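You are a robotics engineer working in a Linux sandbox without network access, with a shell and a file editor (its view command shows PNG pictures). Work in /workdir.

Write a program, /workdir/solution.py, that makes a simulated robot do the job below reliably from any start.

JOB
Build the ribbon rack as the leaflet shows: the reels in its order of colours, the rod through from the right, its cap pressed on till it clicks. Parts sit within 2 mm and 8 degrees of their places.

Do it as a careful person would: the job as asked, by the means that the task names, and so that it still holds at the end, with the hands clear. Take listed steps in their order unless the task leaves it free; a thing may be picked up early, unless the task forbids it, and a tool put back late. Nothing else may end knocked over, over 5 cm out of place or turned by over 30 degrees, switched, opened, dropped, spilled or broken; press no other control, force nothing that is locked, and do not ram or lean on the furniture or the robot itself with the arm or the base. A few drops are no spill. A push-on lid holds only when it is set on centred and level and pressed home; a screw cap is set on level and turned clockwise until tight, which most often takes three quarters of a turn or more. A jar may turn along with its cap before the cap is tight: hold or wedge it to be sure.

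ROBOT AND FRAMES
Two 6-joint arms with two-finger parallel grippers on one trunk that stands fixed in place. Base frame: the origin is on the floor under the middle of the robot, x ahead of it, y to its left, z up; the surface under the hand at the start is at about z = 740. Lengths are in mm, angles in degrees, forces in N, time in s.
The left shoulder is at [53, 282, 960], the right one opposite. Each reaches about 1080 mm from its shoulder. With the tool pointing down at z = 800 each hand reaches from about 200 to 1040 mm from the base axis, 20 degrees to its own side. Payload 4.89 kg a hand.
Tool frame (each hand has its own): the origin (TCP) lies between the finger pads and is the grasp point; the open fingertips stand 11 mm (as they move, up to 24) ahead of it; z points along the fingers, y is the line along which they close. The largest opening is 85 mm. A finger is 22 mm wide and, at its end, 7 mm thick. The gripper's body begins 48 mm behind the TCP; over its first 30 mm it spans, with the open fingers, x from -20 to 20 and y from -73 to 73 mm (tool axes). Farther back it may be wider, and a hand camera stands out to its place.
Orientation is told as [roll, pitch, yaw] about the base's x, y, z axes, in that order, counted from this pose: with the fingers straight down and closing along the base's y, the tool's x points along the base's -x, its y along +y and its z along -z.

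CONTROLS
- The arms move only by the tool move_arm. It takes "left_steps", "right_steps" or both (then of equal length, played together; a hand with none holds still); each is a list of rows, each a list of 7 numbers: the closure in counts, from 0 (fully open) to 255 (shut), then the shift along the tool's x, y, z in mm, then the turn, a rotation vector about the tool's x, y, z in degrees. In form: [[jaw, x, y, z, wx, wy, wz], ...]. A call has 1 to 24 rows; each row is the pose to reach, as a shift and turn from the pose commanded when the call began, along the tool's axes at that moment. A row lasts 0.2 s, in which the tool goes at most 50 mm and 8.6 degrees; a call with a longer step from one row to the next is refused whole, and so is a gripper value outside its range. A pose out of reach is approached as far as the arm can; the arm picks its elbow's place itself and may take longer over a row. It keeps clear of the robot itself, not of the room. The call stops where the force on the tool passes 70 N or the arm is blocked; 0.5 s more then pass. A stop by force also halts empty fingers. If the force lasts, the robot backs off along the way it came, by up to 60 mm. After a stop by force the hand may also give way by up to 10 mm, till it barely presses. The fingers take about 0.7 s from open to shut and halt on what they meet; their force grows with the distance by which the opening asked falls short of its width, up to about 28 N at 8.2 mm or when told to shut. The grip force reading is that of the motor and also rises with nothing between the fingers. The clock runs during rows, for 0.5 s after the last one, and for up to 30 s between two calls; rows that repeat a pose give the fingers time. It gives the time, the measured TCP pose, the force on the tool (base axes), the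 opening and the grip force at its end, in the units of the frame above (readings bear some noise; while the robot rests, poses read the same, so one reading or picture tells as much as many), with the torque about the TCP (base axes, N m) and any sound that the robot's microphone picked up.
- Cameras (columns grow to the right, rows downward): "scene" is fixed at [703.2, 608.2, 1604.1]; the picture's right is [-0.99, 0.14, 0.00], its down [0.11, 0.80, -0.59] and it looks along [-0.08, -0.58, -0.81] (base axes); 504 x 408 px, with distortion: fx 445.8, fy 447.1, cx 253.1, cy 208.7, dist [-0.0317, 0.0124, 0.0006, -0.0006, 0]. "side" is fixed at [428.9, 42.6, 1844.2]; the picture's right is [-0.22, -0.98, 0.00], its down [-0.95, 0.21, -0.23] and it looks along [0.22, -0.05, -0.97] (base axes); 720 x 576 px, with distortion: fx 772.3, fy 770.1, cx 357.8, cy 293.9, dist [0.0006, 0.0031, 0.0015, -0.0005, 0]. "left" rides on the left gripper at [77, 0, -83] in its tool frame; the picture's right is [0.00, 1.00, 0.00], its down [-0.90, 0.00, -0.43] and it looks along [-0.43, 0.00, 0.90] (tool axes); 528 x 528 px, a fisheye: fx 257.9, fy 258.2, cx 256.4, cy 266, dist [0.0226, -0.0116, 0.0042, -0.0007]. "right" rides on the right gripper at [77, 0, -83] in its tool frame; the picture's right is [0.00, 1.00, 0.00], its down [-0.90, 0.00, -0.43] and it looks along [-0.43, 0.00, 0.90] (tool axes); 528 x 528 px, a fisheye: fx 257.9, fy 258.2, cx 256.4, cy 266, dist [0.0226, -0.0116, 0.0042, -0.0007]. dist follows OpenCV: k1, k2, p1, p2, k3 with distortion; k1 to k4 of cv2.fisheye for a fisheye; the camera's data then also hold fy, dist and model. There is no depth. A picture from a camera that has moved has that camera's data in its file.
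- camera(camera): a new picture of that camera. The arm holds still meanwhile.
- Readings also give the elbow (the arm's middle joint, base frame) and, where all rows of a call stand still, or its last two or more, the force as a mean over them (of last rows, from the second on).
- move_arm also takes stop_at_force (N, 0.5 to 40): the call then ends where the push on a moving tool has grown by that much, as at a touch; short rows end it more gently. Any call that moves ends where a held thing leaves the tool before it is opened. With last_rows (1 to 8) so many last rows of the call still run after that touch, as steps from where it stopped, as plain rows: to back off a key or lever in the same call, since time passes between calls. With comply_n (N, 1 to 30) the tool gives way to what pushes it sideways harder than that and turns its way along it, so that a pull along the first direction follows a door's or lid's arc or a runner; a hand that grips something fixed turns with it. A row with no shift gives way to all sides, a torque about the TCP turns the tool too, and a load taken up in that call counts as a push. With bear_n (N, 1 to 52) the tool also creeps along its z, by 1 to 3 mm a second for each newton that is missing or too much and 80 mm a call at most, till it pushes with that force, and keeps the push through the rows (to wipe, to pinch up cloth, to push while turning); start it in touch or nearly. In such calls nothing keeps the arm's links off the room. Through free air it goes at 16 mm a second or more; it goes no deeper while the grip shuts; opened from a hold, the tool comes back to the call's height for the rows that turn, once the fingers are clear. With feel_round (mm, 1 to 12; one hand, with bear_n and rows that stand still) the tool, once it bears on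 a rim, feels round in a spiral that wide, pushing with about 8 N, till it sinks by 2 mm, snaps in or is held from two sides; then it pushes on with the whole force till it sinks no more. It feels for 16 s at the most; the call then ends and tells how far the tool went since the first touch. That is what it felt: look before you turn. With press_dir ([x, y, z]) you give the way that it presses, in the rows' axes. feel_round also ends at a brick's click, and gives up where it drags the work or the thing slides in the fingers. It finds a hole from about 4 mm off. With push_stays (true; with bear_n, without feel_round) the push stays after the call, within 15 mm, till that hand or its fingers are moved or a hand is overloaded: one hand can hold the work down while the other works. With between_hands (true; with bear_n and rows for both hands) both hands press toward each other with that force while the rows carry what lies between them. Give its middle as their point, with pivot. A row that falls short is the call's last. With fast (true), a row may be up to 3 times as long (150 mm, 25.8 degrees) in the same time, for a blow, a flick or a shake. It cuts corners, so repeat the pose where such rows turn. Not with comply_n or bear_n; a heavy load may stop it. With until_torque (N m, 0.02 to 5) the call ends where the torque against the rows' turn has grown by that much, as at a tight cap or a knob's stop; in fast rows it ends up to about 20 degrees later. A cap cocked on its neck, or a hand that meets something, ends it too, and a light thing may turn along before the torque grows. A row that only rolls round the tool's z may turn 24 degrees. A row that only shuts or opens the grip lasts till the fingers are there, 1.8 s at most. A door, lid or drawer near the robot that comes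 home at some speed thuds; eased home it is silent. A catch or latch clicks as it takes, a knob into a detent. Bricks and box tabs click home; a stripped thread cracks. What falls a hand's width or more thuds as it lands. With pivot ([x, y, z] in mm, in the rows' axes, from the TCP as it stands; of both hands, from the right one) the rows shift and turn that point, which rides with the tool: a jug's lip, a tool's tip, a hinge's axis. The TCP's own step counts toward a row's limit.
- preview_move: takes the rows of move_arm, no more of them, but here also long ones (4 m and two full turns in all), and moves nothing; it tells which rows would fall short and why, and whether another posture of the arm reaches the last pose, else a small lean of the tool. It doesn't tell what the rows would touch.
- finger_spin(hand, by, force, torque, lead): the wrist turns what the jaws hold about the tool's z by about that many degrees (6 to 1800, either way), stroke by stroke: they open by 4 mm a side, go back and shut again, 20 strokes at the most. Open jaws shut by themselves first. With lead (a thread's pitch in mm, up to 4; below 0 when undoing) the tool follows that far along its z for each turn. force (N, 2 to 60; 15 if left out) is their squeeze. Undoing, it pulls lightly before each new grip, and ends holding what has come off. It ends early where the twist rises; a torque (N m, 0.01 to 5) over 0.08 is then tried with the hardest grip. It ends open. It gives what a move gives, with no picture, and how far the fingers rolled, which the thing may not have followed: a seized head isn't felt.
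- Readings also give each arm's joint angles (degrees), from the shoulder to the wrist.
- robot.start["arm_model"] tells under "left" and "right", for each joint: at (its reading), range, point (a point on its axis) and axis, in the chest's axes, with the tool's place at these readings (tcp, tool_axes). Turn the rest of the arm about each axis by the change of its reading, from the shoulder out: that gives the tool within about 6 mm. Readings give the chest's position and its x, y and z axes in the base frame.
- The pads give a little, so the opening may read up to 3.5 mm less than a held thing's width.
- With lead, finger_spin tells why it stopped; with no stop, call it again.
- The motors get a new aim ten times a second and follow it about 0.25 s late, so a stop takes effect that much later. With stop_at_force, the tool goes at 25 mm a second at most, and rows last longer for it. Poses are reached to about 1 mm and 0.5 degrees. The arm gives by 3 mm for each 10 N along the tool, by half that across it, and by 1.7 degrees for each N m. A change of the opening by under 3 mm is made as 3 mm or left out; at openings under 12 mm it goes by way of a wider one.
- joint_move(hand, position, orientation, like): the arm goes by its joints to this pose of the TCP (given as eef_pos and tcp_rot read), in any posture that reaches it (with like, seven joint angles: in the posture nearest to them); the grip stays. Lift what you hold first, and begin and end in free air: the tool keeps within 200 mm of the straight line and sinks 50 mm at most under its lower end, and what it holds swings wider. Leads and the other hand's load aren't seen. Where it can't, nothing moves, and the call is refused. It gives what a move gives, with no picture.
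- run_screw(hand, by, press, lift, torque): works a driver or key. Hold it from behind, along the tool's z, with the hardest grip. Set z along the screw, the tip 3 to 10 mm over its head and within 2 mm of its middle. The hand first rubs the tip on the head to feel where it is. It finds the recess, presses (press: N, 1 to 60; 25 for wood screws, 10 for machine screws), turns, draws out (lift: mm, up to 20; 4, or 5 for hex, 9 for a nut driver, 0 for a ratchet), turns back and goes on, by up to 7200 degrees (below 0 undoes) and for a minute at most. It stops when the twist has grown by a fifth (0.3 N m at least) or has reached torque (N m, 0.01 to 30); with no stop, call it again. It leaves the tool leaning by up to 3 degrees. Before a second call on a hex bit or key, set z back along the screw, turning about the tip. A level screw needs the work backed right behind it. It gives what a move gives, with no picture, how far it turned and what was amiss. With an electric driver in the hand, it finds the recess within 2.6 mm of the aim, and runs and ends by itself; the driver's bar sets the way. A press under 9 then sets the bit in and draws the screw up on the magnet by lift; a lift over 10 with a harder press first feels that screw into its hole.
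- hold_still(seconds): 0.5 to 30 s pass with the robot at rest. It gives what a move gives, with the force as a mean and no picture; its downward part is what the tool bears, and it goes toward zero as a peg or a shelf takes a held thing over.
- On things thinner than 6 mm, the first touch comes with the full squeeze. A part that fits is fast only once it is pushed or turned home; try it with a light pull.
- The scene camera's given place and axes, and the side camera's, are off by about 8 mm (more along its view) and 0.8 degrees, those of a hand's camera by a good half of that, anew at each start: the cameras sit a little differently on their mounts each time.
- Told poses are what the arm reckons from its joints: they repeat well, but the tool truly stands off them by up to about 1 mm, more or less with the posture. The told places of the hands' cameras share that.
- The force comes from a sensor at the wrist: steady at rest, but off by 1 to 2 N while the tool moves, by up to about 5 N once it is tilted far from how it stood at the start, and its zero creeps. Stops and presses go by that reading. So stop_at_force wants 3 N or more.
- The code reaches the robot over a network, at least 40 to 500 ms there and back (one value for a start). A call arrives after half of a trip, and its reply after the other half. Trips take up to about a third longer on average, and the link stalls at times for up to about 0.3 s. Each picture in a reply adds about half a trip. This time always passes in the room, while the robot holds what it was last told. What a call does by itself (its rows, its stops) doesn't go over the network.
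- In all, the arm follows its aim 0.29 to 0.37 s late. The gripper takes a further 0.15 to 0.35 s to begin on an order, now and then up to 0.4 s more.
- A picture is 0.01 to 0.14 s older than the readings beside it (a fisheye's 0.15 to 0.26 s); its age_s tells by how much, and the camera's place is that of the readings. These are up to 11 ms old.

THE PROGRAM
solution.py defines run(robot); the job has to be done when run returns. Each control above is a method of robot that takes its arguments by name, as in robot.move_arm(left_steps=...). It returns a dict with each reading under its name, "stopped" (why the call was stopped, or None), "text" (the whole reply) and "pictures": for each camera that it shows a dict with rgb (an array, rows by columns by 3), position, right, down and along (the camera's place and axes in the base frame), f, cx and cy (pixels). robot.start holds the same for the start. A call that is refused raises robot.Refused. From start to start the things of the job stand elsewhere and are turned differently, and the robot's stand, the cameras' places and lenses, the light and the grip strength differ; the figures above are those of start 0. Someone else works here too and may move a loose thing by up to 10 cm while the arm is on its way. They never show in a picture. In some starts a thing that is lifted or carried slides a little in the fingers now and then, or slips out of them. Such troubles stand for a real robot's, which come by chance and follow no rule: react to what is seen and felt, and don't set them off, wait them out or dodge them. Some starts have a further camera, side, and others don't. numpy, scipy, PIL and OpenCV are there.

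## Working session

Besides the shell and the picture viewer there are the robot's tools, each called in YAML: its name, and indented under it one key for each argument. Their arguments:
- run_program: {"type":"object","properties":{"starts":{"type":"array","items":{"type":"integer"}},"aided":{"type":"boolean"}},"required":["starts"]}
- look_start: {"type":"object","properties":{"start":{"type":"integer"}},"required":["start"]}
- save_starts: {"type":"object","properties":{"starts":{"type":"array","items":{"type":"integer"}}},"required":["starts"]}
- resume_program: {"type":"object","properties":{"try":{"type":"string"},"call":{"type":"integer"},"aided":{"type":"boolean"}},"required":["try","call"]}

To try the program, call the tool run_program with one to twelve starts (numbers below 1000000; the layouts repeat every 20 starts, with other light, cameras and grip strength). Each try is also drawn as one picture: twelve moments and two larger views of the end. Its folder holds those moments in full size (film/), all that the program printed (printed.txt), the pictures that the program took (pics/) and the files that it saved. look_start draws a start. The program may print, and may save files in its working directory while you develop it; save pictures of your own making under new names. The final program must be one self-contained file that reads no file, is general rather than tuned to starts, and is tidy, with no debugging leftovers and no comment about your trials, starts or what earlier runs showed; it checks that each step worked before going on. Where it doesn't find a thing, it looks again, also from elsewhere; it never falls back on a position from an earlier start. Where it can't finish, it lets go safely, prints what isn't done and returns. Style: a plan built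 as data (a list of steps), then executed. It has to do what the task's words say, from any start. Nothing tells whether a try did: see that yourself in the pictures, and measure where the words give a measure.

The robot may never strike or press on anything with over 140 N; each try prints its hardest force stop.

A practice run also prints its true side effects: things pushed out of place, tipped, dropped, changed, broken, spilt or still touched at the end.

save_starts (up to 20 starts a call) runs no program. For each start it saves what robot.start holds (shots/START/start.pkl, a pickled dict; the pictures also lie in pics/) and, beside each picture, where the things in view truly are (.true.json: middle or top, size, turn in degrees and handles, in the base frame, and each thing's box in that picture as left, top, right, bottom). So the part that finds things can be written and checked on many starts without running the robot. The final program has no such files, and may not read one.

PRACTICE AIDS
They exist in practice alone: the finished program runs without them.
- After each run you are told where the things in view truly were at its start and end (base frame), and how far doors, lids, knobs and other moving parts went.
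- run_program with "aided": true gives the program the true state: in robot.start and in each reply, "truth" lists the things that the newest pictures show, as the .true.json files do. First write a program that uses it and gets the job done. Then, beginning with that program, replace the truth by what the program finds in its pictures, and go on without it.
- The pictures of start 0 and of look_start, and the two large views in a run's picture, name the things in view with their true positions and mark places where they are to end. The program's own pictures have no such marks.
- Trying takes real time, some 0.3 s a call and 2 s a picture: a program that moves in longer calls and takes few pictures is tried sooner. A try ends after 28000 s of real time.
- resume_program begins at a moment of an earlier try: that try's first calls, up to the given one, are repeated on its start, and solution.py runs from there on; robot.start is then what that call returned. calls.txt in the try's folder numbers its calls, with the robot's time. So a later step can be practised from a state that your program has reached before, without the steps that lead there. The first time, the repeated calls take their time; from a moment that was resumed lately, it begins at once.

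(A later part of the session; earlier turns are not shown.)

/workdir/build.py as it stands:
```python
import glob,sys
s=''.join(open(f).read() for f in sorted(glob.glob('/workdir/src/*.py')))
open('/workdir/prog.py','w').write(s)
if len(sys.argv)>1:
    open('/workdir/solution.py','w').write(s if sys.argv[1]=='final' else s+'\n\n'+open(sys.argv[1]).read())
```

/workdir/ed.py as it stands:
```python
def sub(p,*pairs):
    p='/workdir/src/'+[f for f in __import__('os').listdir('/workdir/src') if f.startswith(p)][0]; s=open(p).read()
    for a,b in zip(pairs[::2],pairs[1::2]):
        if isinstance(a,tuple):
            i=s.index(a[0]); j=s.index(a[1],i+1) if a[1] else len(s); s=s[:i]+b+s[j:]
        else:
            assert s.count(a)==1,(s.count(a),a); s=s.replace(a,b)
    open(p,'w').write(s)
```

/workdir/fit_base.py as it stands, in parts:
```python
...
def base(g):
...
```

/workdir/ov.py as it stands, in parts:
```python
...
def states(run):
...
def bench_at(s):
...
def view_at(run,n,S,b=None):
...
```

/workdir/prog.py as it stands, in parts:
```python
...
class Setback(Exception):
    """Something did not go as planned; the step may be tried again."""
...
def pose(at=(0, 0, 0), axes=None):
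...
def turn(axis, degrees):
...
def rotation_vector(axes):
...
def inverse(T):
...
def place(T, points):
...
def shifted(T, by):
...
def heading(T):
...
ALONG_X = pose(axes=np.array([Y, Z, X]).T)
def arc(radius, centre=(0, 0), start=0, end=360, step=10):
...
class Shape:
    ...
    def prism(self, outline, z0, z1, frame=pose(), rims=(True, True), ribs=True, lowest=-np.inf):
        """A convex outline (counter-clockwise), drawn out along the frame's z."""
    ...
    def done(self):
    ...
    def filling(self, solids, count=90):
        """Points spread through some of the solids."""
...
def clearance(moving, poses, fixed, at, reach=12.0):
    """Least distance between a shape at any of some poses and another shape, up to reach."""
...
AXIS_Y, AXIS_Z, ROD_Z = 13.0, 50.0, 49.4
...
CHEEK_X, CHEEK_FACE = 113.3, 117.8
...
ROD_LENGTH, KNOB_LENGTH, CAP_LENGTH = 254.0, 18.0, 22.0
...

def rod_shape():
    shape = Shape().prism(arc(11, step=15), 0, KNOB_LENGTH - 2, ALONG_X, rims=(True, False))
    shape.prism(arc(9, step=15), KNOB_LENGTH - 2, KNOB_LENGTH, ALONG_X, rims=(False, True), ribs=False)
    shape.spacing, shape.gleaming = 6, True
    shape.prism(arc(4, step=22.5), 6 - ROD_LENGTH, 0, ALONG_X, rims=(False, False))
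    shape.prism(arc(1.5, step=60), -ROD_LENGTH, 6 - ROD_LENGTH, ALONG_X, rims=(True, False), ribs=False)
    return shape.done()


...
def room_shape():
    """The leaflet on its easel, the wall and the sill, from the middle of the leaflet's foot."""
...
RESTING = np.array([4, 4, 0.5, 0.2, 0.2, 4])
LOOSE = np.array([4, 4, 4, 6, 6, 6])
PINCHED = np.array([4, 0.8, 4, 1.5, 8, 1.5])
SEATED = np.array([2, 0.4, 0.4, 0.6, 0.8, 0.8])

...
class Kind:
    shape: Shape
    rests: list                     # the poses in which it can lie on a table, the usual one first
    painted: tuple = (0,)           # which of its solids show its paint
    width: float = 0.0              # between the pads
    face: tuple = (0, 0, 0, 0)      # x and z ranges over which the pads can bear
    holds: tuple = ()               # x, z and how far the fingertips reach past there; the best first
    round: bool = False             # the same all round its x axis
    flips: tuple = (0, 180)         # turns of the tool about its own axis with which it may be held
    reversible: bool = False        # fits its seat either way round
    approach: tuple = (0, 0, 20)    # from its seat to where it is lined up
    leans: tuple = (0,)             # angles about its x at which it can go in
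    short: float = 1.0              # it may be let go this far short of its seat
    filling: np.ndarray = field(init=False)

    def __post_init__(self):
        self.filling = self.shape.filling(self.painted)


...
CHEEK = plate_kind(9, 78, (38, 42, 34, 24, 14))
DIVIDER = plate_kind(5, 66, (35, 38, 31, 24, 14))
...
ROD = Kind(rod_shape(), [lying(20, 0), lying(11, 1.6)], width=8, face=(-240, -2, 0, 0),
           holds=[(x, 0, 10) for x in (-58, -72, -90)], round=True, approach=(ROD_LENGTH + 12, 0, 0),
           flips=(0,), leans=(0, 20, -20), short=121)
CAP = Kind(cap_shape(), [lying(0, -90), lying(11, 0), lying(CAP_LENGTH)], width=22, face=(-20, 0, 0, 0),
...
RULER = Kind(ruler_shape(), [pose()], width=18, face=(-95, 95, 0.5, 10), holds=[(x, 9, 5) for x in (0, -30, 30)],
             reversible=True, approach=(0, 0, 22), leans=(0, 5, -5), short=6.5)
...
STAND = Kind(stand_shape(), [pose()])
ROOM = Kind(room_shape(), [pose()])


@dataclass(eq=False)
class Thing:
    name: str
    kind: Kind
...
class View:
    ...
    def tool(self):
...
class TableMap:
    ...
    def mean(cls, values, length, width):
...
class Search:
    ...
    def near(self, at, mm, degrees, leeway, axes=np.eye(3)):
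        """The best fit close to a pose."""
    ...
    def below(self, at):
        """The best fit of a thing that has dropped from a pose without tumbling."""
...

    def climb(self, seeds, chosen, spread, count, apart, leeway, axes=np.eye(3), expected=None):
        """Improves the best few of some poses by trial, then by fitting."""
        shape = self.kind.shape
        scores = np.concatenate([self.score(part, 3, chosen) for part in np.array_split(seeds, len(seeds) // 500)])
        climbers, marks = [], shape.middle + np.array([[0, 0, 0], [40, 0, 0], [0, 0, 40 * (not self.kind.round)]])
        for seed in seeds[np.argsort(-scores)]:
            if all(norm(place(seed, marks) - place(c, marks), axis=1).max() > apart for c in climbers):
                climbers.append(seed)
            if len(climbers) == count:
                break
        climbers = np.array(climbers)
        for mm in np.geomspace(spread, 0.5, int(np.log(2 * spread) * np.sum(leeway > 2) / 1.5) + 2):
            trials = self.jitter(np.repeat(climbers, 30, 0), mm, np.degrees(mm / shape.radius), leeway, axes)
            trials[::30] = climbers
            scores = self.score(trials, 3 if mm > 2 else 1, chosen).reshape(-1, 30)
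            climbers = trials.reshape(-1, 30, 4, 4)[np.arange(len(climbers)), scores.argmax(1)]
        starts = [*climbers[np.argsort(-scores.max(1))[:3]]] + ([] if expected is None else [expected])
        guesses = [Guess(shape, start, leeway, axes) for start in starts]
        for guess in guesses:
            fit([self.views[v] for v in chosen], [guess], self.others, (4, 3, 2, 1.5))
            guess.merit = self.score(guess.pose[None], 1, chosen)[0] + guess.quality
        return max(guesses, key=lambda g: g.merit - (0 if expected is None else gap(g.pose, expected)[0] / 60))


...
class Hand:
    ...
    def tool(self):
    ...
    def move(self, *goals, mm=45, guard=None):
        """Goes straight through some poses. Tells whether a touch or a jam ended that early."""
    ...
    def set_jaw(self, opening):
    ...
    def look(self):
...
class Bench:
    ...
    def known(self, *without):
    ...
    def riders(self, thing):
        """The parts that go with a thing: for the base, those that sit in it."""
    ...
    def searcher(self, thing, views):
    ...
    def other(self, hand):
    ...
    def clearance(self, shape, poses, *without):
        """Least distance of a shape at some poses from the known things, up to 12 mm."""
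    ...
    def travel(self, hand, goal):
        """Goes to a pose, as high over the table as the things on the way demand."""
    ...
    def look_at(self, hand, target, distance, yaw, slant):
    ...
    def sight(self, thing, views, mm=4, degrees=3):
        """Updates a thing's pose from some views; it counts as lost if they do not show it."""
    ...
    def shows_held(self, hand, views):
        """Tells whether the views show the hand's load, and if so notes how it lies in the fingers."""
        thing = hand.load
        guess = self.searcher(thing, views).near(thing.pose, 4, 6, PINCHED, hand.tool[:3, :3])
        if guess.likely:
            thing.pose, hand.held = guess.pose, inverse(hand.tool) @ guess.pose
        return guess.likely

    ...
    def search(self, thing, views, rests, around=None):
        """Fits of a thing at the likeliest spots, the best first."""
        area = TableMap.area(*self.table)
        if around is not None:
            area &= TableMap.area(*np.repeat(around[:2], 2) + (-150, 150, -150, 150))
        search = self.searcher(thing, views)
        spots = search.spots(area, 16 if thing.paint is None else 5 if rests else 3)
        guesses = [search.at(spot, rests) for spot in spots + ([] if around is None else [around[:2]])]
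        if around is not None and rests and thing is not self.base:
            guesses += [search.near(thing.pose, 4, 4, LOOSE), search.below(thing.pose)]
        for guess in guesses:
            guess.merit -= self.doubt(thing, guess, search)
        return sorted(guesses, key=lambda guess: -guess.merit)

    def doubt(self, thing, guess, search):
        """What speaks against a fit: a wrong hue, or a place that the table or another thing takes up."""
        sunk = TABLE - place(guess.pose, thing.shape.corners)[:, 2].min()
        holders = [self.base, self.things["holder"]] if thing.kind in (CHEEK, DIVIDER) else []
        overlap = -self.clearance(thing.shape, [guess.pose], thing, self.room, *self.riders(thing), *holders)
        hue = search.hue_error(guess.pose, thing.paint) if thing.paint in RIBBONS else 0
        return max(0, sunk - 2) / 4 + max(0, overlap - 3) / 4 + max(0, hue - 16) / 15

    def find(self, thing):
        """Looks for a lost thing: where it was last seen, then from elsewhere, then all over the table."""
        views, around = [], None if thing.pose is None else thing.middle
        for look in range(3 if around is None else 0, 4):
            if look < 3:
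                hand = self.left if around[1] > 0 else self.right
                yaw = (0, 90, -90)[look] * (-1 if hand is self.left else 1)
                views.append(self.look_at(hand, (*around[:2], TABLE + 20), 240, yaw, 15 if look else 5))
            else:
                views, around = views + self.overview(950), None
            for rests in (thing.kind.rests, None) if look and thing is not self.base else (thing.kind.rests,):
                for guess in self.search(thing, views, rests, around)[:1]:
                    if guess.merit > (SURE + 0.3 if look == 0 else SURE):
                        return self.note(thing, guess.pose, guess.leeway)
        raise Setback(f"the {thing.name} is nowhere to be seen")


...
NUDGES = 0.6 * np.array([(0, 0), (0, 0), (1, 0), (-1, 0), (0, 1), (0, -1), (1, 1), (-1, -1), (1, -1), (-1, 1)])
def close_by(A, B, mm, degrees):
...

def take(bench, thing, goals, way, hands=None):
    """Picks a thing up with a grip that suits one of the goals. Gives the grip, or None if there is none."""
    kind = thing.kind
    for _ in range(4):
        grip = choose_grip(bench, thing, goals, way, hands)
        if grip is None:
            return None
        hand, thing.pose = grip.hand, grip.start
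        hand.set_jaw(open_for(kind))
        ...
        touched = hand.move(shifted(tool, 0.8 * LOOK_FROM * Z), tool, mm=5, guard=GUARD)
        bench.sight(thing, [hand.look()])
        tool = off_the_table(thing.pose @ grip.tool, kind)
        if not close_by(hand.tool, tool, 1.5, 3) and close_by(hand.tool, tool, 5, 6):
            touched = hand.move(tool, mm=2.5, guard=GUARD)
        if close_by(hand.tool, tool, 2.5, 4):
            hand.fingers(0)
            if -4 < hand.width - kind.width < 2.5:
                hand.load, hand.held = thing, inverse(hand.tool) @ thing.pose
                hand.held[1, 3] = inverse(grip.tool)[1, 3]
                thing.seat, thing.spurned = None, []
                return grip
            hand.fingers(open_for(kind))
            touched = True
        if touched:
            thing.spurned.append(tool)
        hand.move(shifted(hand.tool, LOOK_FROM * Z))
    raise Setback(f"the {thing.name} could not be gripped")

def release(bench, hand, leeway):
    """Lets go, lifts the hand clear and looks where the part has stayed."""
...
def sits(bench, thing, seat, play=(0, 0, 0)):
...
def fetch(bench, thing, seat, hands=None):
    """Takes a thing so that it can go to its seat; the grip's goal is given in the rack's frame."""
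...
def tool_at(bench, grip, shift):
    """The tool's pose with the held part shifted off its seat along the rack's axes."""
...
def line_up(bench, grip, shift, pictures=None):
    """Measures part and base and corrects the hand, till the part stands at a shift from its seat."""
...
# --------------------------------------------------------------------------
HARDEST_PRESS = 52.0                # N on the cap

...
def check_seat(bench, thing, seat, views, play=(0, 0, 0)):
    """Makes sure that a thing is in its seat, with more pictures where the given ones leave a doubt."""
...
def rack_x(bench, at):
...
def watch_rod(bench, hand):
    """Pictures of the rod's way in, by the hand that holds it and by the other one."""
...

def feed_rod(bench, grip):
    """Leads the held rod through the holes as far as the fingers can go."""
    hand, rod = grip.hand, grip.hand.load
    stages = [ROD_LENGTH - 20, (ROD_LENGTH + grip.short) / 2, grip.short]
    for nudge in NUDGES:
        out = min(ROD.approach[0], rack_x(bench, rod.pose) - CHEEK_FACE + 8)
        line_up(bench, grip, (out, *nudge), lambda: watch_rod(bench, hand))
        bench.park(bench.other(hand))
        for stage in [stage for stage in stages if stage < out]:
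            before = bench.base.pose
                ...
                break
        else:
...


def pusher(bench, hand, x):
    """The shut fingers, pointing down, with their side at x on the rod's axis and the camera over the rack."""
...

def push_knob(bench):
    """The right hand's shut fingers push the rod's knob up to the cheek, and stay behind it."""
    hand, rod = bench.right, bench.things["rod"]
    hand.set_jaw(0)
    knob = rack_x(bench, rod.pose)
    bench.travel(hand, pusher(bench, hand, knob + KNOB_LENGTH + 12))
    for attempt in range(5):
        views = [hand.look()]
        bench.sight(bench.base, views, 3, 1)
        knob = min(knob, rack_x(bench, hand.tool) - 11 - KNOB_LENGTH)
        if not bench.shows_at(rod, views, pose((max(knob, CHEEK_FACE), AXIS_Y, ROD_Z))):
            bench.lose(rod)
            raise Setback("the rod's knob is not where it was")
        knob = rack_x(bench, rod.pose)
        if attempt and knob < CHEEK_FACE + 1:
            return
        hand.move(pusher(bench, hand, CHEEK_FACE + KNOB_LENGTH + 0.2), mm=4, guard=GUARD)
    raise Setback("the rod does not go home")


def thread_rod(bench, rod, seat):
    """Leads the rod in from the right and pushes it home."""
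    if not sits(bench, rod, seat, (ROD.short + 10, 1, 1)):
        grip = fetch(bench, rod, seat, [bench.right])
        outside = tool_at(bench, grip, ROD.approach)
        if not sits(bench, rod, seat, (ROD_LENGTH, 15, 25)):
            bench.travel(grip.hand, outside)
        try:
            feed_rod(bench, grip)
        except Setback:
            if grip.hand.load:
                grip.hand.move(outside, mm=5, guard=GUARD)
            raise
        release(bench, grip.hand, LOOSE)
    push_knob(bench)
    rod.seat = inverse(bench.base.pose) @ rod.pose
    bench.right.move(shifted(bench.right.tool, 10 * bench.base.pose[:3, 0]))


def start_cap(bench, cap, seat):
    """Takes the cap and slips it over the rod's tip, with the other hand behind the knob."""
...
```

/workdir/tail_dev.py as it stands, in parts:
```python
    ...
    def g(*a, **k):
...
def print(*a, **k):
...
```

View /workdir/v/a.png

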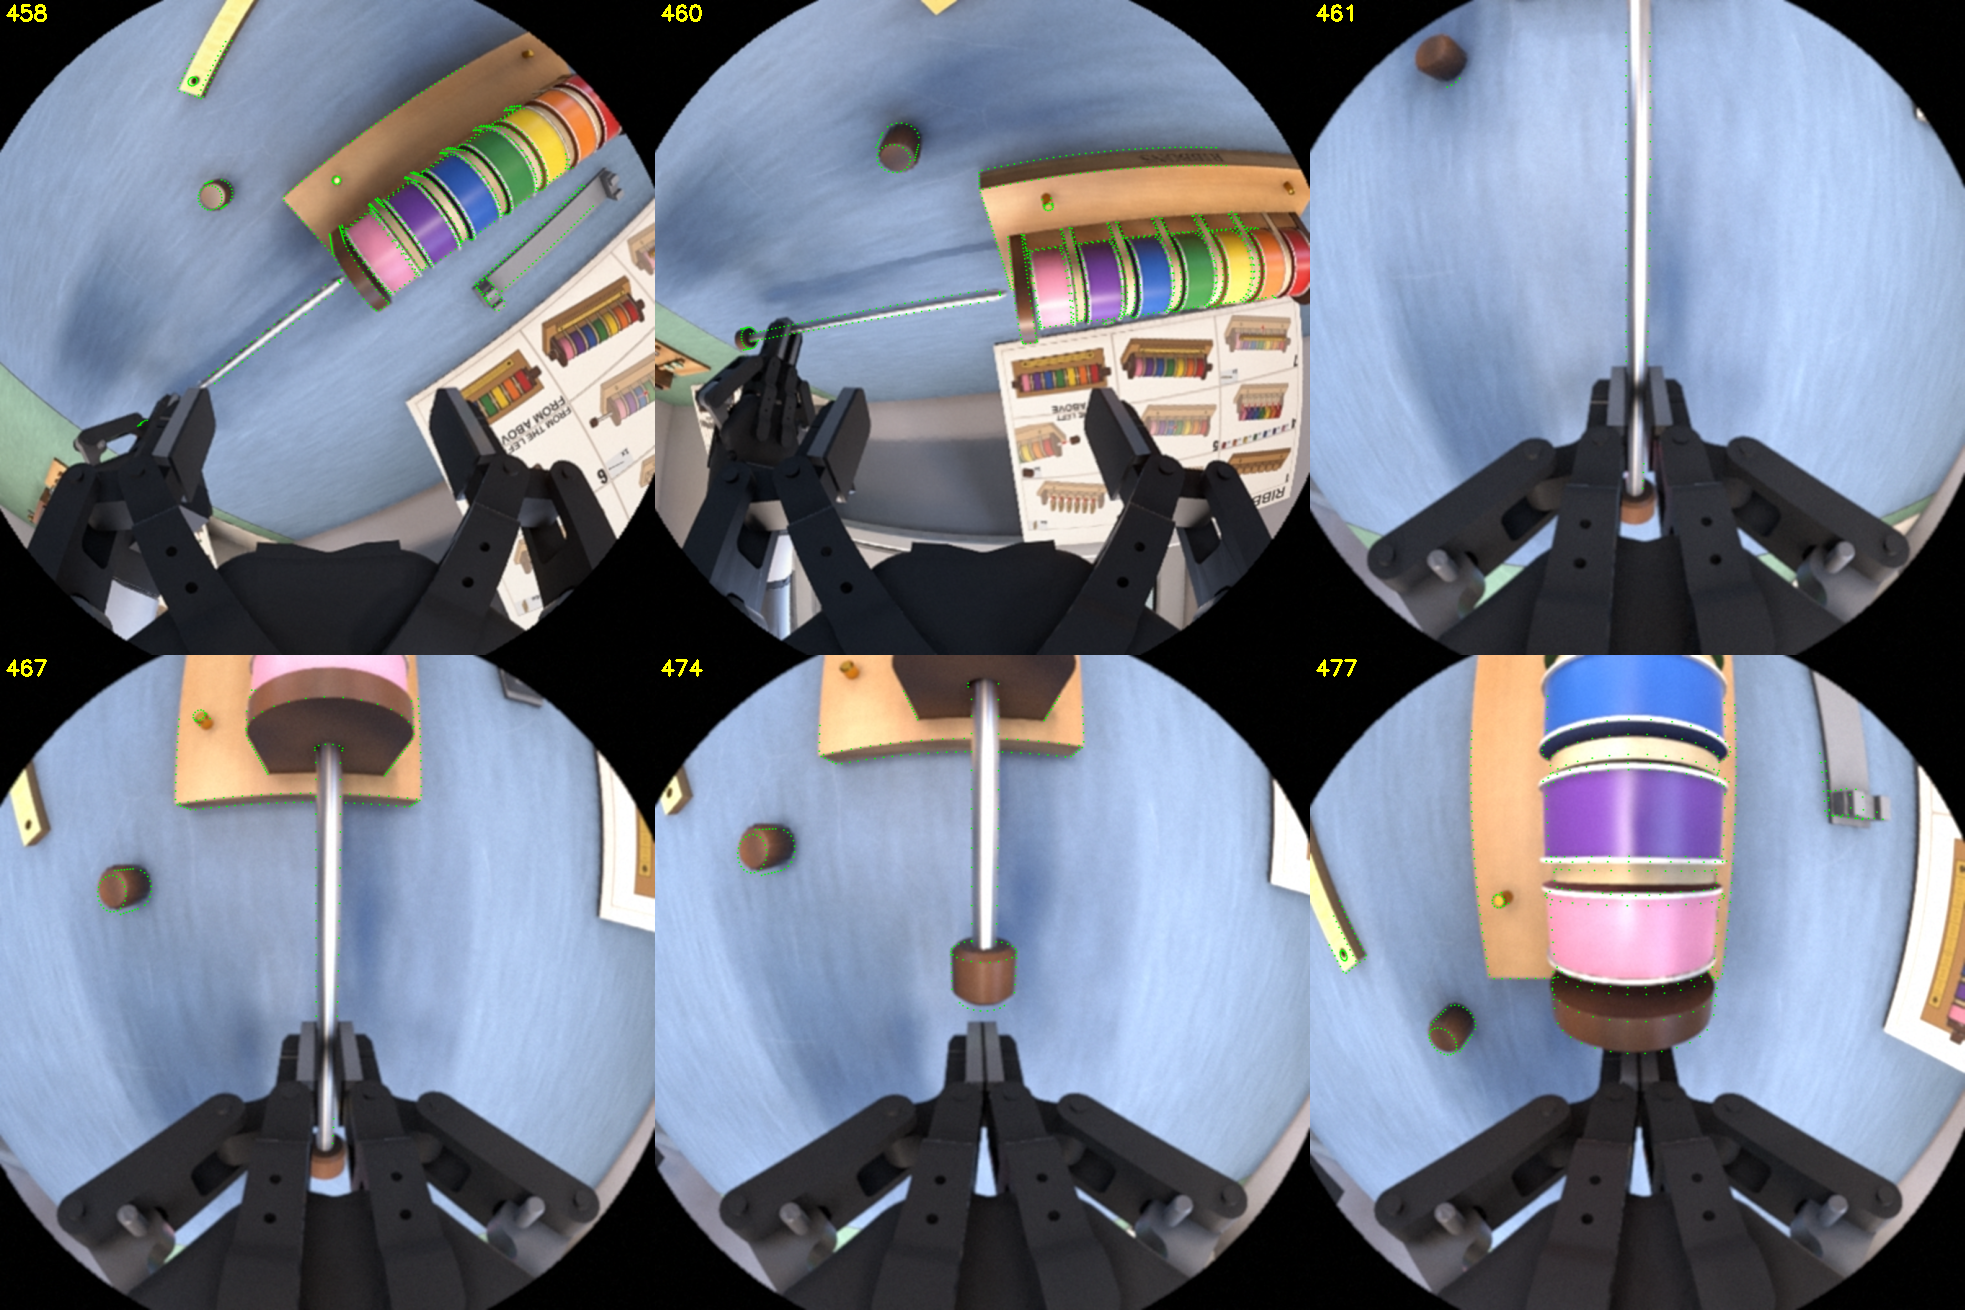

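```bash
cd /workdir && cat > /tmp/e1.py <<'EOF'
from ed import sub
sub('20',
'''def rod_shape():
    shape = Shape().prism(arc(11, step=15), 0, KNOB_LENGTH - 2, ALONG_X, rims=(True, False))
    shape.prism(arc(9, step=15), KNOB_LENGTH - 2, KNOB_LENGTH, ALONG_X, rims=(False, True), ribs=False)
    shape.spacing, shape.gleaming = 6, True
''','''def knob_shape():
    shape = Shape().prism(arc(11, step=15), 0, KNOB_LENGTH - 2, ALONG_X, rims=(True, False))
    return shape.prism(arc(9, step=15), KNOB_LENGTH - 2, KNOB_LENGTH, ALONG_X, rims=(False, True), ribs=False).done()


def rod_shape():
    shape = knob_shape()
    shape.spacing, shape.gleaming = 6, True
''',
'''SEATED = np''','''CLAMPED = np.array([4, 0.01, 4, 0.01, 8, 0.01])
SEATED = np''',
'''    filling: np.ndarray = field(init=False)

    def __post_init__(self):
        self.filling = self.shape.filling(self.painted)
''','''    bulk: Shape = None              # what of it no other part can pass through
    filling: np.ndarray = field(init=False)

    def __post_init__(self):
        self.bulk, self.filling = self.bulk or self.shape, self.shape.filling(self.painted)
''',
'flips=(0,), leans=(0, 20, -20), short=121)','flips=(0,), leans=(0, 20, -20), short=121, bulk=knob_shape())',
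'''ROOM = Kind(room_shape(), [pose()])
''','''ROOM = Kind(room_shape(), [pose()])

# The rod with its tip in the rack, at any depth, level or sagging toward the table.
THREADED = np.array([pose((CHEEK_FACE, AXIS_Y, ROD_Z)) @ turn(Y, sag) @ pose(out * X)
                     for out in np.arange(0, ROD_LENGTH, 1.5) for sag in np.linspace(0, out / 22, 8)])
''')
sub('30',
'''    def climb(self, seeds''','''    def among(self, poses):
        """The best fit close to any of some poses."""
        return self.climb(poses, range(len(self.views)), 1.5, 4, 4, LOOSE)

    def climb(self, seeds''')
sub('50',
'''        guess = self.searcher(thing, views).near(thing.pose, 4, 6, PINCHED, hand.tool[:3, :3])
''','''        leeway = CLAMPED if thing.kind is ROD else PINCHED
        guess = self.searcher(thing, views).near(thing.pose, 4, 6, leeway, hand.tool[:3, :3])
''',
'''search.below(thing.pose)]
''','''search.below(thing.pose)]
        if thing.kind is ROD and self.riders(self.base):
            guesses.append(search.among(self.base.pose @ THREADED))
''',
('''        holders = [self.base''','''        hue = search'''),
'''        holders = [self.base, self.things["holder"]] if thing.kind in (CHEEK, DIVIDER, RULER) else []
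        others = self.known(thing, self.room, *self.riders(thing), *holders)
        overlap = -min([0] + [clearance(thing.kind.bulk, [guess.pose], t.kind.bulk, t.pose) for t in others])
''',
'None if thing.pose is None else thing.middle','None if thing.pose is None else place(thing.pose, thing.kind.filling.mean(0))')
sub('70',
'''def take(bench''','''def squared(held, hold):
    """A part's pose in the tool's frame, once the closing pads have centred it and set it square."""
    spin = rotation_vector(held[:3, :3] @ hold[:3, :3])[1]
    return pose(place(held, hold[:3, 3]) * (1, 0, 1)) @ turn(Y, spin) @ inverse(hold)


def take(bench''',
'''                hand.load, hand.held = thing, inverse(hand.tool) @ thing.pose
                hand.held[1, 3] = inverse(grip.tool)[1, 3]
''','''                hand.load, hand.held = thing, squared(inverse(hand.tool) @ thing.pose, grip.tool)
''')
sub('80',
('def feed_rod','def pusher'),
'''def tip_inside(bench, rod):
    x, y, z = place(inverse(bench.base.pose) @ rod.pose, -ROD_LENGTH * X)
    return -200 < x < CHEEK_FACE + 3 and np.hypot(y - AXIS_Y, z - AXIS_Z) < 14


def feed_rod(bench, grip):
    """Leads the held rod through the holes as far as the fingers can go; the other hand watches the base."""
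    hand, rod, watcher = grip.hand, grip.hand.load, bench.other(grip.hand)
    stages = np.linspace(ROD_LENGTH - 15, grip.short, 4)
    for nudge in 2 * NUDGES + (0, AXIS_Z - ROD_Z):
        out = min(ROD.approach[0], rack_x(bench, rod.pose) - CHEEK_FACE + 8)
        line_up(bench, grip, (out, *nudge), lambda: watch_rod(bench, hand))
        bench.look_at(watcher, place(bench.base.pose, (-50, 0, 30)), 240, heading(bench.base.pose) + 80, 45)
        for stage in stages[stages < out]:
            before = bench.base.pose
            stopped = hand.move(tool_at(bench, grip, (stage, *nudge)), mm=5, guard=LIGHT_GUARD)
            bench.sight(bench.base, [watcher.look()], 5, 1)
            if stopped or not close_by(before, bench.base.pose, 3, 1):
                break
        else:
            return
    raise Setback("the rod does not pass the holes")


''',
('def push_knob','def start_cap'),
'''def push_knob(bench):
    """The right hand's shut fingers push the rod's knob up to the cheek, and stay behind it."""
    hand, rod = bench.right, bench.things["rod"]
    hand.set_jaw(0)
    bench.travel(hand, pusher(bench, hand, rack_x(bench, rod.pose) + KNOB_LENGTH + 12))
    hand.move(pusher(bench, hand, CHEEK_FACE + KNOB_LENGTH + 0.2), mm=4, guard=LIGHT_GUARD)
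    rod.pose = bench.base.pose @ pose((rack_x(bench, hand.tool) - 11 - KNOB_LENGTH, AXIS_Y, ROD_Z))


def step_back(bench, hand):
    """Draws pushing fingers back from the rack's end and lifts them."""
    back = hand.tool @ pose(-10 * X)
    hand.move(back, shifted(back, 60 * Z), mm=15)


def thread_rod(bench, rod, seat):
    """Leads the rod in from the right and pushes it home."""
    if not sits(bench, rod, seat, (ROD.short + 10, 2, 3)):
        grip = fetch(bench, rod, seat, [bench.right])
        hand, outside = grip.hand, tool_at(bench, grip, ROD.approach)
        if tip_inside(bench, rod):
            hand.move(tool_at(bench, grip, (rack_x(bench, rod.pose) - CHEEK_FACE, 0, 0)), mm=3)
        else:
            bench.travel(hand, outside)
        try:
            feed_rod(bench, grip)
        except Setback:
            if hand.load:
                hand.move(hand.tool @ hand.held @ pose(rack_x(bench, outside @ hand.held) * X - rack_x(bench, rod.pose) * X)
                          @ inverse(hand.held), mm=5)
            raise
        release(bench, hand, LOOSE)
    push_knob(bench)
    step_back(bench, bench.right)
    check_seat(bench, rod, seat, [])


''',
'HARDEST_PRESS = 52.0 ','LIGHT_GUARD = 4.0                   # N, less than it takes to shove the full rack\nHARDEST_PRESS = 52.0 ')
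sub('80',
'''        hand, outside = grip.hand, tool_at(bench, grip, ROD.approach)
''','''        hand = grip.hand
''',
'bench.travel(hand, outside)','bench.travel(hand, tool_at(bench, grip, ROD.approach))',
('''                hand.move(hand.tool @ hand.held @ pose(''','''            raise
'''),
'''                depth = CHEEK_FACE + ROD.approach[0] - rack_x(bench, rod.pose)
                hand.move(shifted(hand.tool, max(0, depth) * rod.pose[:3, 0]), mm=5)
''')
EOF
python3 /tmp/e1.py && python3 build.py && cat > t_z.py <<'EOF'
from ov import *
run='010_start60'; S=states(run)
for ns in ([481],[481,483],[486],[490],[492],[490,492],[495],[497],[499]):
    b=bench_at(S[ns[-1]]); views=[view_at(run,n,S,b)[1] for n in ns]
    rod=b.things['rod']; b.base.leeway=RESTING
    s=b.searcher(rod,views); g=s.among(b.base.pose@THREADED)
    rel=inverse(b.base.pose)@g.pose
    print(ns,'eye',place(inverse(b.base.pose),views[-1].eye).round(),f'm{g.merit:.2f} q{g.quality:.2f} n{g.support}',rel[:3,3].round(1),place(rel,-254*X).round(1),'doubt',b.doubt(rod,g,s))
EOF
export OMP_NUM_THREADS=1 OPENBLAS_NUM_THREADS=1; python3 t_z.py; python3 ov.py 010 481 483 486 490 492 495 -f
```

```text
[481] eye [  3.  -1. 262.] m0.27 q0.15 n3 [121.5  10.5  44.6] [-132.5   11.2   44.7] doubt 0.0
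[481, 483] eye [ 38.   7. 259.] m0.64 q0.50 n10 [118.2  13.9  47.8] [-135.8    8.7   46.5] doubt 0.0
[486] eye [169.   8. 147.] m1.11 q0.91 n30 [117.8  14.   50.4] [-136.2   14.3   52.7] doubt 0.0
[490] eye [ 90.  14. 262.] m1.05 q0.80 n16 [117.6  12.   49. ] [-136.1    7.3   60.6] doubt 0.0
[492] eye [126.  19. 259.] m1.08 q0.79 n22 [118.3  12.2  47.1] [-135.6    5.7   53.6] doubt 0.0
[490, 492] eye [126.  19. 259.] m1.14 q0.86 n38 [118.2  12.1  46.7] [-135.6    7.5   53.9] doubt 0.0
[495] eye [ 47.   6. 259.] m0.71 q0.55 n11 [118.1  12.6  47.4] [-135.8    6.6   49.4] doubt 0.0
[497] eye [ 180. -281.  292.] m0.96 q0.75 n24 [120.3  13.8  47.7] [-133.    -4.3   53. ] doubt 0.0
[499] eye [162. -22. 293.] m0.92 q0.88 n23 [117.8  13.2  43.3] [-135.6   11.7   60.6] doubt 0.0
```

View /workdir/v/a.png

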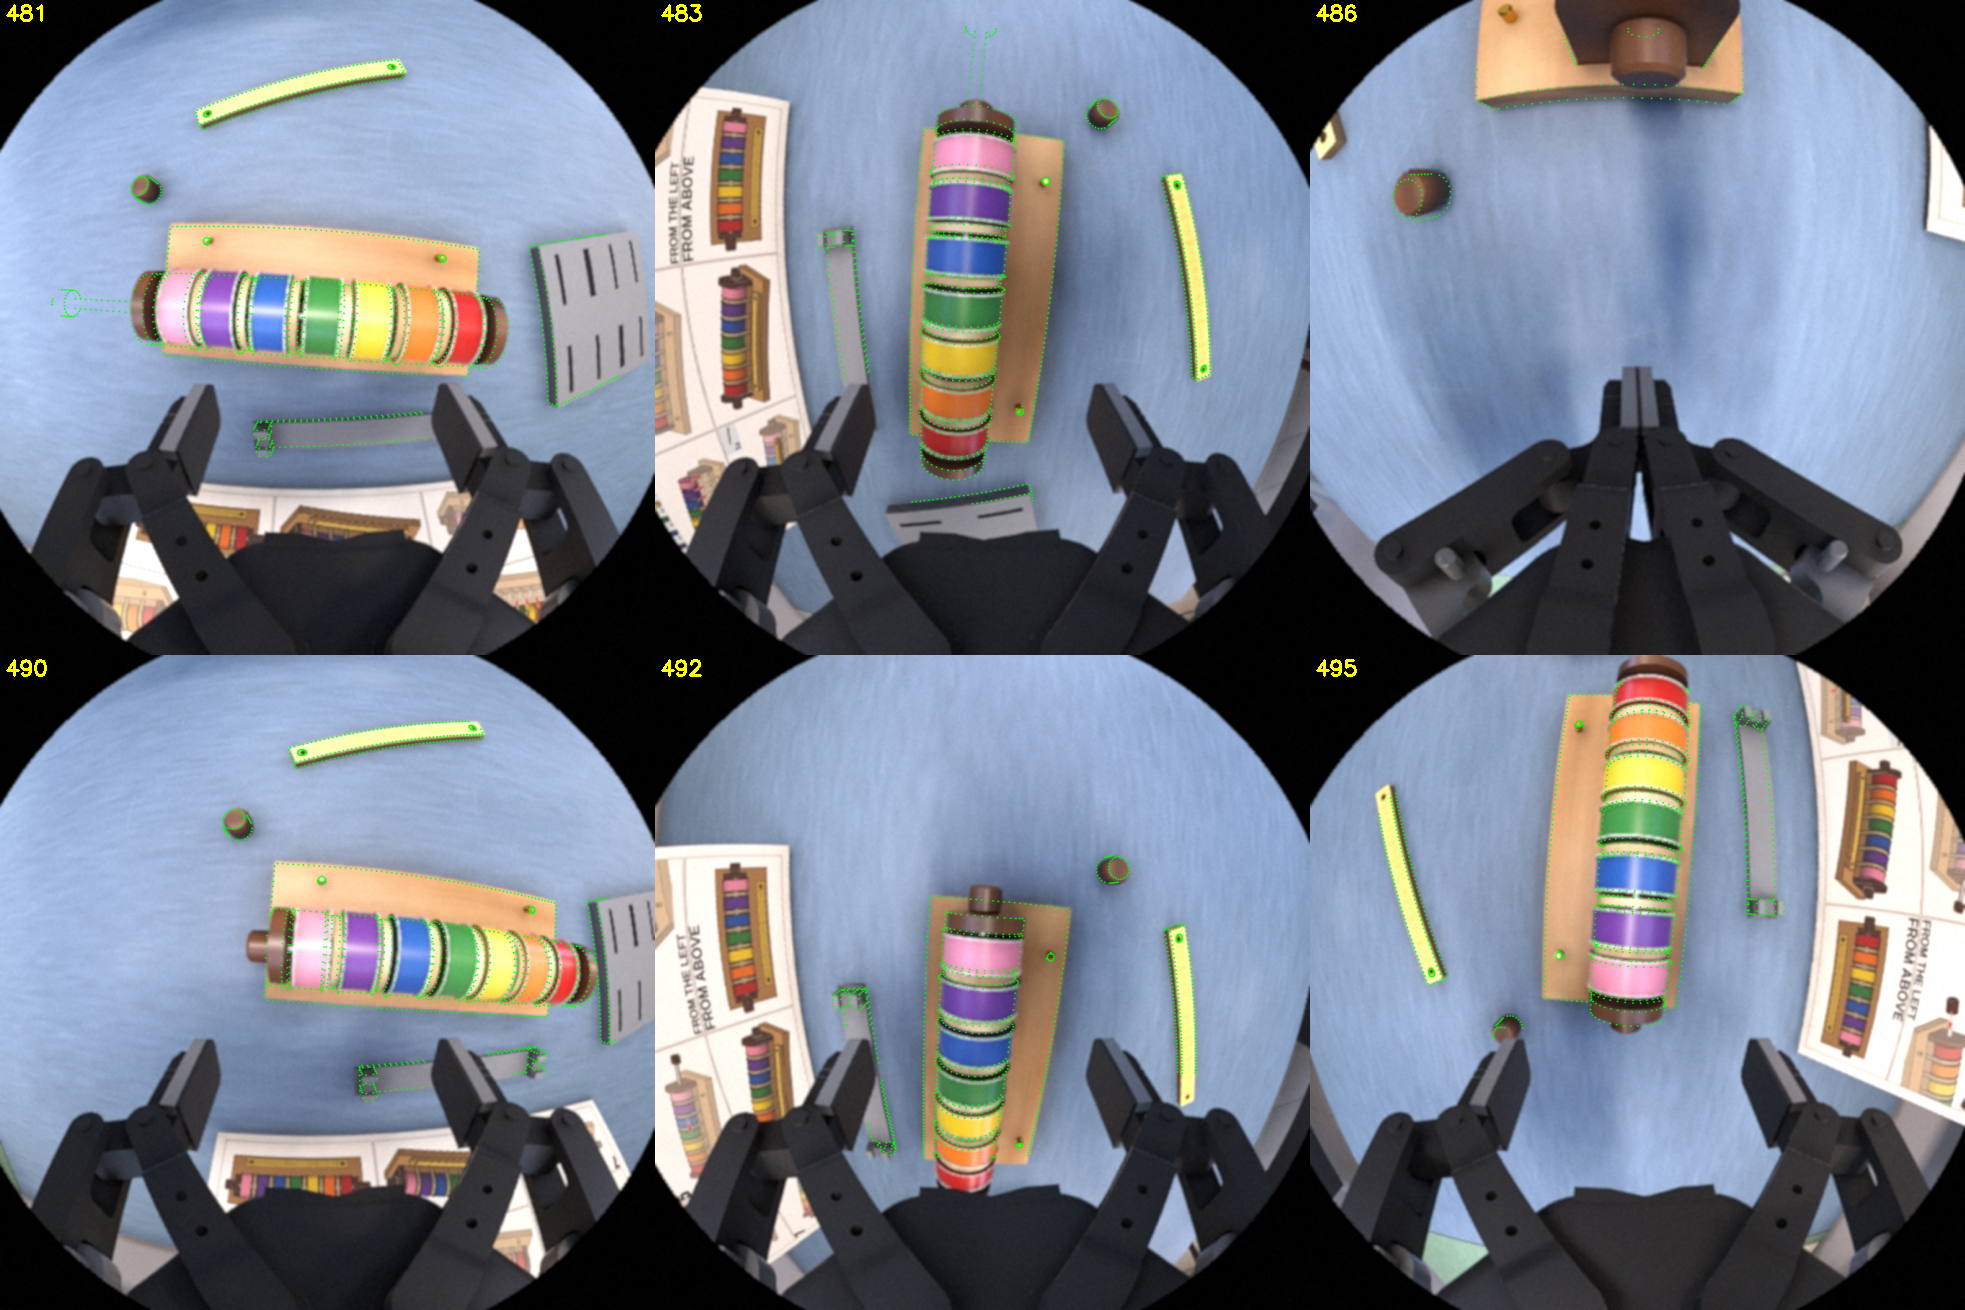

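```bash
cd /workdir && cat > /tmp/e2.py <<'EOF'
from ed import sub
sub('20',
('# The rod with its tip in the rack','@dataclass(eq=False)\nclass Thing'),'''THREADED = np.array([pose((CHEEK_FACE + out, AXIS_Y, ROD_Z)) for out in np.arange(0, 200, 0.4)])


''',
'SEATED = np','AXIAL = np.array([2, 0.01, 0.01, 0.01, 0.01, 0.01])\nSEATED = np')
sub('30',
('    def among','    def climb'),'''    def along(self, poses):
        """The best fit on a track of poses; as the track leaves little to chance, it counts for more."""
        guess = self.climb(poses, range(len(self.views)), 1, 4, 4, AXIAL, poses[0, :3, :3])
        guess.merit, guess.leeway = guess.merit + 0.35, LOOSE
        return guess

''')
sub('50','search.among(','search.along(')
EOF
python3 /tmp/e2.py && python3 build.py && cat > t_z.py <<'EOF'
from ov import *
run='010_start60'; S=states(run)
for ns in ([332],[371],[400],[436],[298],[474],[481],[481,483],[486],[490],[492],[490,492],[495],[497],[499]):
    b=bench_at(S[ns[-1]]); views=[view_at(run,n,S,b)[1] for n in ns]
    rod=b.things['rod']; b.base.leeway=RESTING
    s=b.searcher(rod,views); g=s.along(b.base.pose@THREADED)
    rel=inverse(b.base.pose)@g.pose
    print(ns,'eye',place(inverse(b.base.pose),views[-1].eye).round(),f'm{g.merit:.2f} q{g.quality:.2f} n{g.support}',rel[:3,3].round(1),place(rel,-254*X).round(1),'doubt',b.doubt(rod,g,s))
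EOF
export OMP_NUM_THREADS=1 OPENBLAS_NUM_THREADS=1; python3 t_z.py; echo '{"resume":{"try":"010_start60","call":300}}' > cfg.json; python3 build.py tail_dev.py
```

```text
[332] eye [  3.   2. 263.] m0.82 q0.40 n8 [118.2  13.   49.4] [-135.8   13.    49.4] doubt 0.0
[371] eye [  7.   2. 263.] m0.47 q0.05 n1 [117.6  13.   49.4] [-136.4   13.    49.4] doubt 0.0
[400] eye [  3.   3. 261.] m0.83 q0.40 n8 [118.3  13.   49.4] [-135.7   13.    49.4] doubt 0.0
[436] eye [  2.   3. 262.] m0.83 q0.40 n8 [118.4  13.   49.4] [-135.6   13.    49.4] doubt 0.0
[298] eye [ 137. -124.  204.] m0.36 q0.00 n0 [313.4  13.   49.4] [59.4 13.  49.4] doubt 0.0
[474] eye [170.   9. 148.] m1.40 q0.34 n23 [203.9  13.   49.4] [-50.1  13.   49.4] doubt 0.0
[481] eye [  3.  -1. 262.] m0.60 q0.20 n4 [118.5  13.   49.4] [-135.5   13.    49.4] doubt 0.0
[481, 483] eye [ 38.   7. 259.] m0.81 q0.35 n7 [117.8  13.   49.4] [-136.2   13.    49.4] doubt 0.0
[486] eye [169.   8. 147.] m0.97 q0.44 n15 [117.5  13.   49.4] [-136.5   13.    49.4] doubt 0.0
[490] eye [ 90.  14. 262.] m1.02 q0.45 n9 [117.7  13.   49.4] [-136.3   13.    49.4] doubt 0.0
[492] eye [126.  19. 259.] m1.42 q0.80 n16 [118.2  13.   49.4] [-135.8   13.    49.4] doubt 0.0
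[490, 492] eye [126.  19. 259.] m1.34 q0.75 n27 [117.9  13.   49.4] [-136.1   13.    49.4] doubt 0.0
[495] eye [ 47.   6. 259.] m0.96 q0.50 n10 [117.3  13.   49.4] [-136.7   13.    49.4] doubt 0.0
[497] eye [ 180. -281.  292.] m1.35 q0.81 n26 [120.9  13.   49.4] [-133.1   13.    49.4] doubt 0.0
[499] eye [162. -22. 293.] m0.89 q0.47 n15 [119.2  13.   49.4] [-134.8   13.    49.4] doubt 0.0
```

```bash
cd /workdir && python3 -c "
from ed import sub
sub('20','AXIAL = np.array([2, 0.01, 0.01,','AXIAL = np.array([2, 0.5, 0.5,')" && python3 build.py && export OMP_NUM_THREADS=1 OPENBLAS_NUM_THREADS=1; python3 t_z.py;  python3 build.py tail_dev.py
```

```text
[332] eye [  3.   2. 263.] m0.81 q0.40 n8 [118.3  13.1  49.3] [-135.7   13.1   49.3] doubt 0.0
[371] eye [  7.   2. 263.] m0.47 q0.05 n1 [117.6  13.   49.3] [-136.4   13.    49.3] doubt 0.0
[400] eye [  3.   3. 261.] m0.83 q0.40 n8 [118.3  13.1  49.3] [-135.7   13.1   49.3] doubt 0.0
[436] eye [  2.   3. 262.] m0.62 q0.20 n4 [118.4  13.   49.3] [-135.6   13.    49.3] doubt 0.0
[298] eye [ 137. -124.  204.] m0.36 q0.00 n0 [313.4  13.   49.4] [59.4 13.  49.4] doubt 0.0
[474] eye [170.   9. 148.] m1.60 q0.53 n36 [204.1  12.7  49.3] [-49.9  12.7  49.3] doubt 0.0
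[481] eye [  3.  -1. 262.] m0.41 q0.00 n0 [120.2  13.   49.4] [-133.8   13.    49.4] doubt 0.0
[481, 483] eye [ 38.   7. 259.] m0.96 q0.50 n10 [117.7  13.3  49.3] [-136.3   13.3   49.3] doubt 0.0
[486] eye [169.   8. 147.] m1.44 q0.88 n30 [117.5  13.9  49.4] [-136.5   13.9   49.4] doubt 0.0
[490] eye [ 90.  14. 262.] m1.38 q0.80 n16 [117.7  12.3  49.4] [-136.3   12.3   49.4] doubt 0.0
[492] eye [126.  19. 259.] m1.62 q1.00 n20 [118.2  12.7  49.4] [-135.8   12.7   49.4] doubt 0.0
[490, 492] eye [126.  19. 259.] m1.57 q0.97 n35 [117.9  12.5  49.3] [-136.1   12.5   49.3] doubt 0.0
[495] eye [ 47.   6. 259.] m0.97 q0.50 n10 [117.3  12.9  49.4] [-136.7   12.9   49.4] doubt 0.0
[497] eye [ 180. -281.  292.] m1.35 q0.81 n26 [120.9  12.8  49.1] [-133.1   12.8   49.1] doubt 0.0
[499] eye [162. -22. 293.] m0.96 q0.53 n17 [119.1  12.5  49.3] [-134.9   12.5   49.3] doubt 0.0
```

resume_program:
  try: "010_start60"
  call: 300
  aided: true

```text
start 60: the program ran to its end; ended at 1503 s after 313 calls; force stops 0; side effects: none; picture: runs/011_start60/film.png
truly, at the start (base frame, mm): rack base middle [714.0, -28.0, 758.0], turned -94.0 degrees; end cheek middle [757.0, 316.0, 784.0], turned -77.0 degrees; divider middle [658.0, 340.0, 778.0], turned -77.0 degrees; divider middle [669.0, 295.0, 778.0], turned -77.0 degrees; divider middle [690.0, 206.0, 778.0], turned -77.0 degrees; divider middle [746.0, 361.0, 778.0], turned -77.0 degrees; divider middle [767.0, 271.0, 778.0], turned -77.0 degrees; divider middle [778.0, 226.0, 778.0], turned -77.0 degrees; end cheek middle [680.0, 250.0, 784.0], turned -77.0 degrees; ribbon reel middle [622.0, -296.0, 751.0], turned 94.0 degrees; ribbon reel middle [822.0, -187.0, 751.0], turned 90.0 degrees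; ribbon reel middle [708.0, -308.0, 751.0], turned 156.0 degrees; ribbon reel middle [722.0, -221.0, 751.0], turned -170.0 degrees; ribbon reel middle [883.0, -482.0, 751.0], turned -123.0 degrees; ribbon reel middle [916.0, -274.0, 751.0], turned 147.0 degrees; ribbon reel middle [683.0, -431.0, 751.0], turned 67.0 degrees
truly, at the end (base frame, mm): rack base middle [714.0, -28.0, 758.0], turned -94.0 degrees; end cheek middle [719.0, -142.0, 787.0], turned -94.0 degrees; divider middle [724.0, -75.0, 781.0], turned -94.0 degrees; divider middle [726.0, -44.0, 781.0], turned -94.0 degrees; divider middle [733.0, 50.0, 781.0], turned -94.0 degrees; divider middle [722.0, -107.0, 781.0], turned -94.0 degrees; divider middle [729.0, -13.0, 781.0], turned -94.0 degrees; divider middle [731.0, 19.0, 781.0], turned -94.0 degrees; end cheek middle [736.0, 84.0, 787.0], turned -94.0 degrees; ribbon reel middle [734.0, 66.0, 790.0], turned -4.0 degrees; ribbon reel middle [732.0, 34.0, 790.0], turned -4.0 degrees; ribbon reel middle [730.0, 4.0, 789.0], turned 176.0 degrees; ribbon reel middle [727.0, -26.0, 789.0], turned -4.0 degrees; ribbon reel middle [725.0, -58.0, 790.0], turned 176.0 degrees; ribbon reel middle [723.0, -89.0, 790.0], turned 176.0 degrees; ribbon reel middle [721.0, -121.0, 789.0], turned -4.0 degrees
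the last check: the pink reel does not sit in its place
pink reel: the pink reel is not where it was
pink reel: the pink reel is nowhere to be seen
pink reel: the pink reel is nowhere to be seen
pink reel: the pink reel is not where it was
pink reel: the pink reel is not where it was
pink reel: the pink reel is nowhere to be seen
pink reel: the pink reel is nowhere to be seen
pink reel: the pink reel is nowhere to be seen
not done: pink reel, the last check
```

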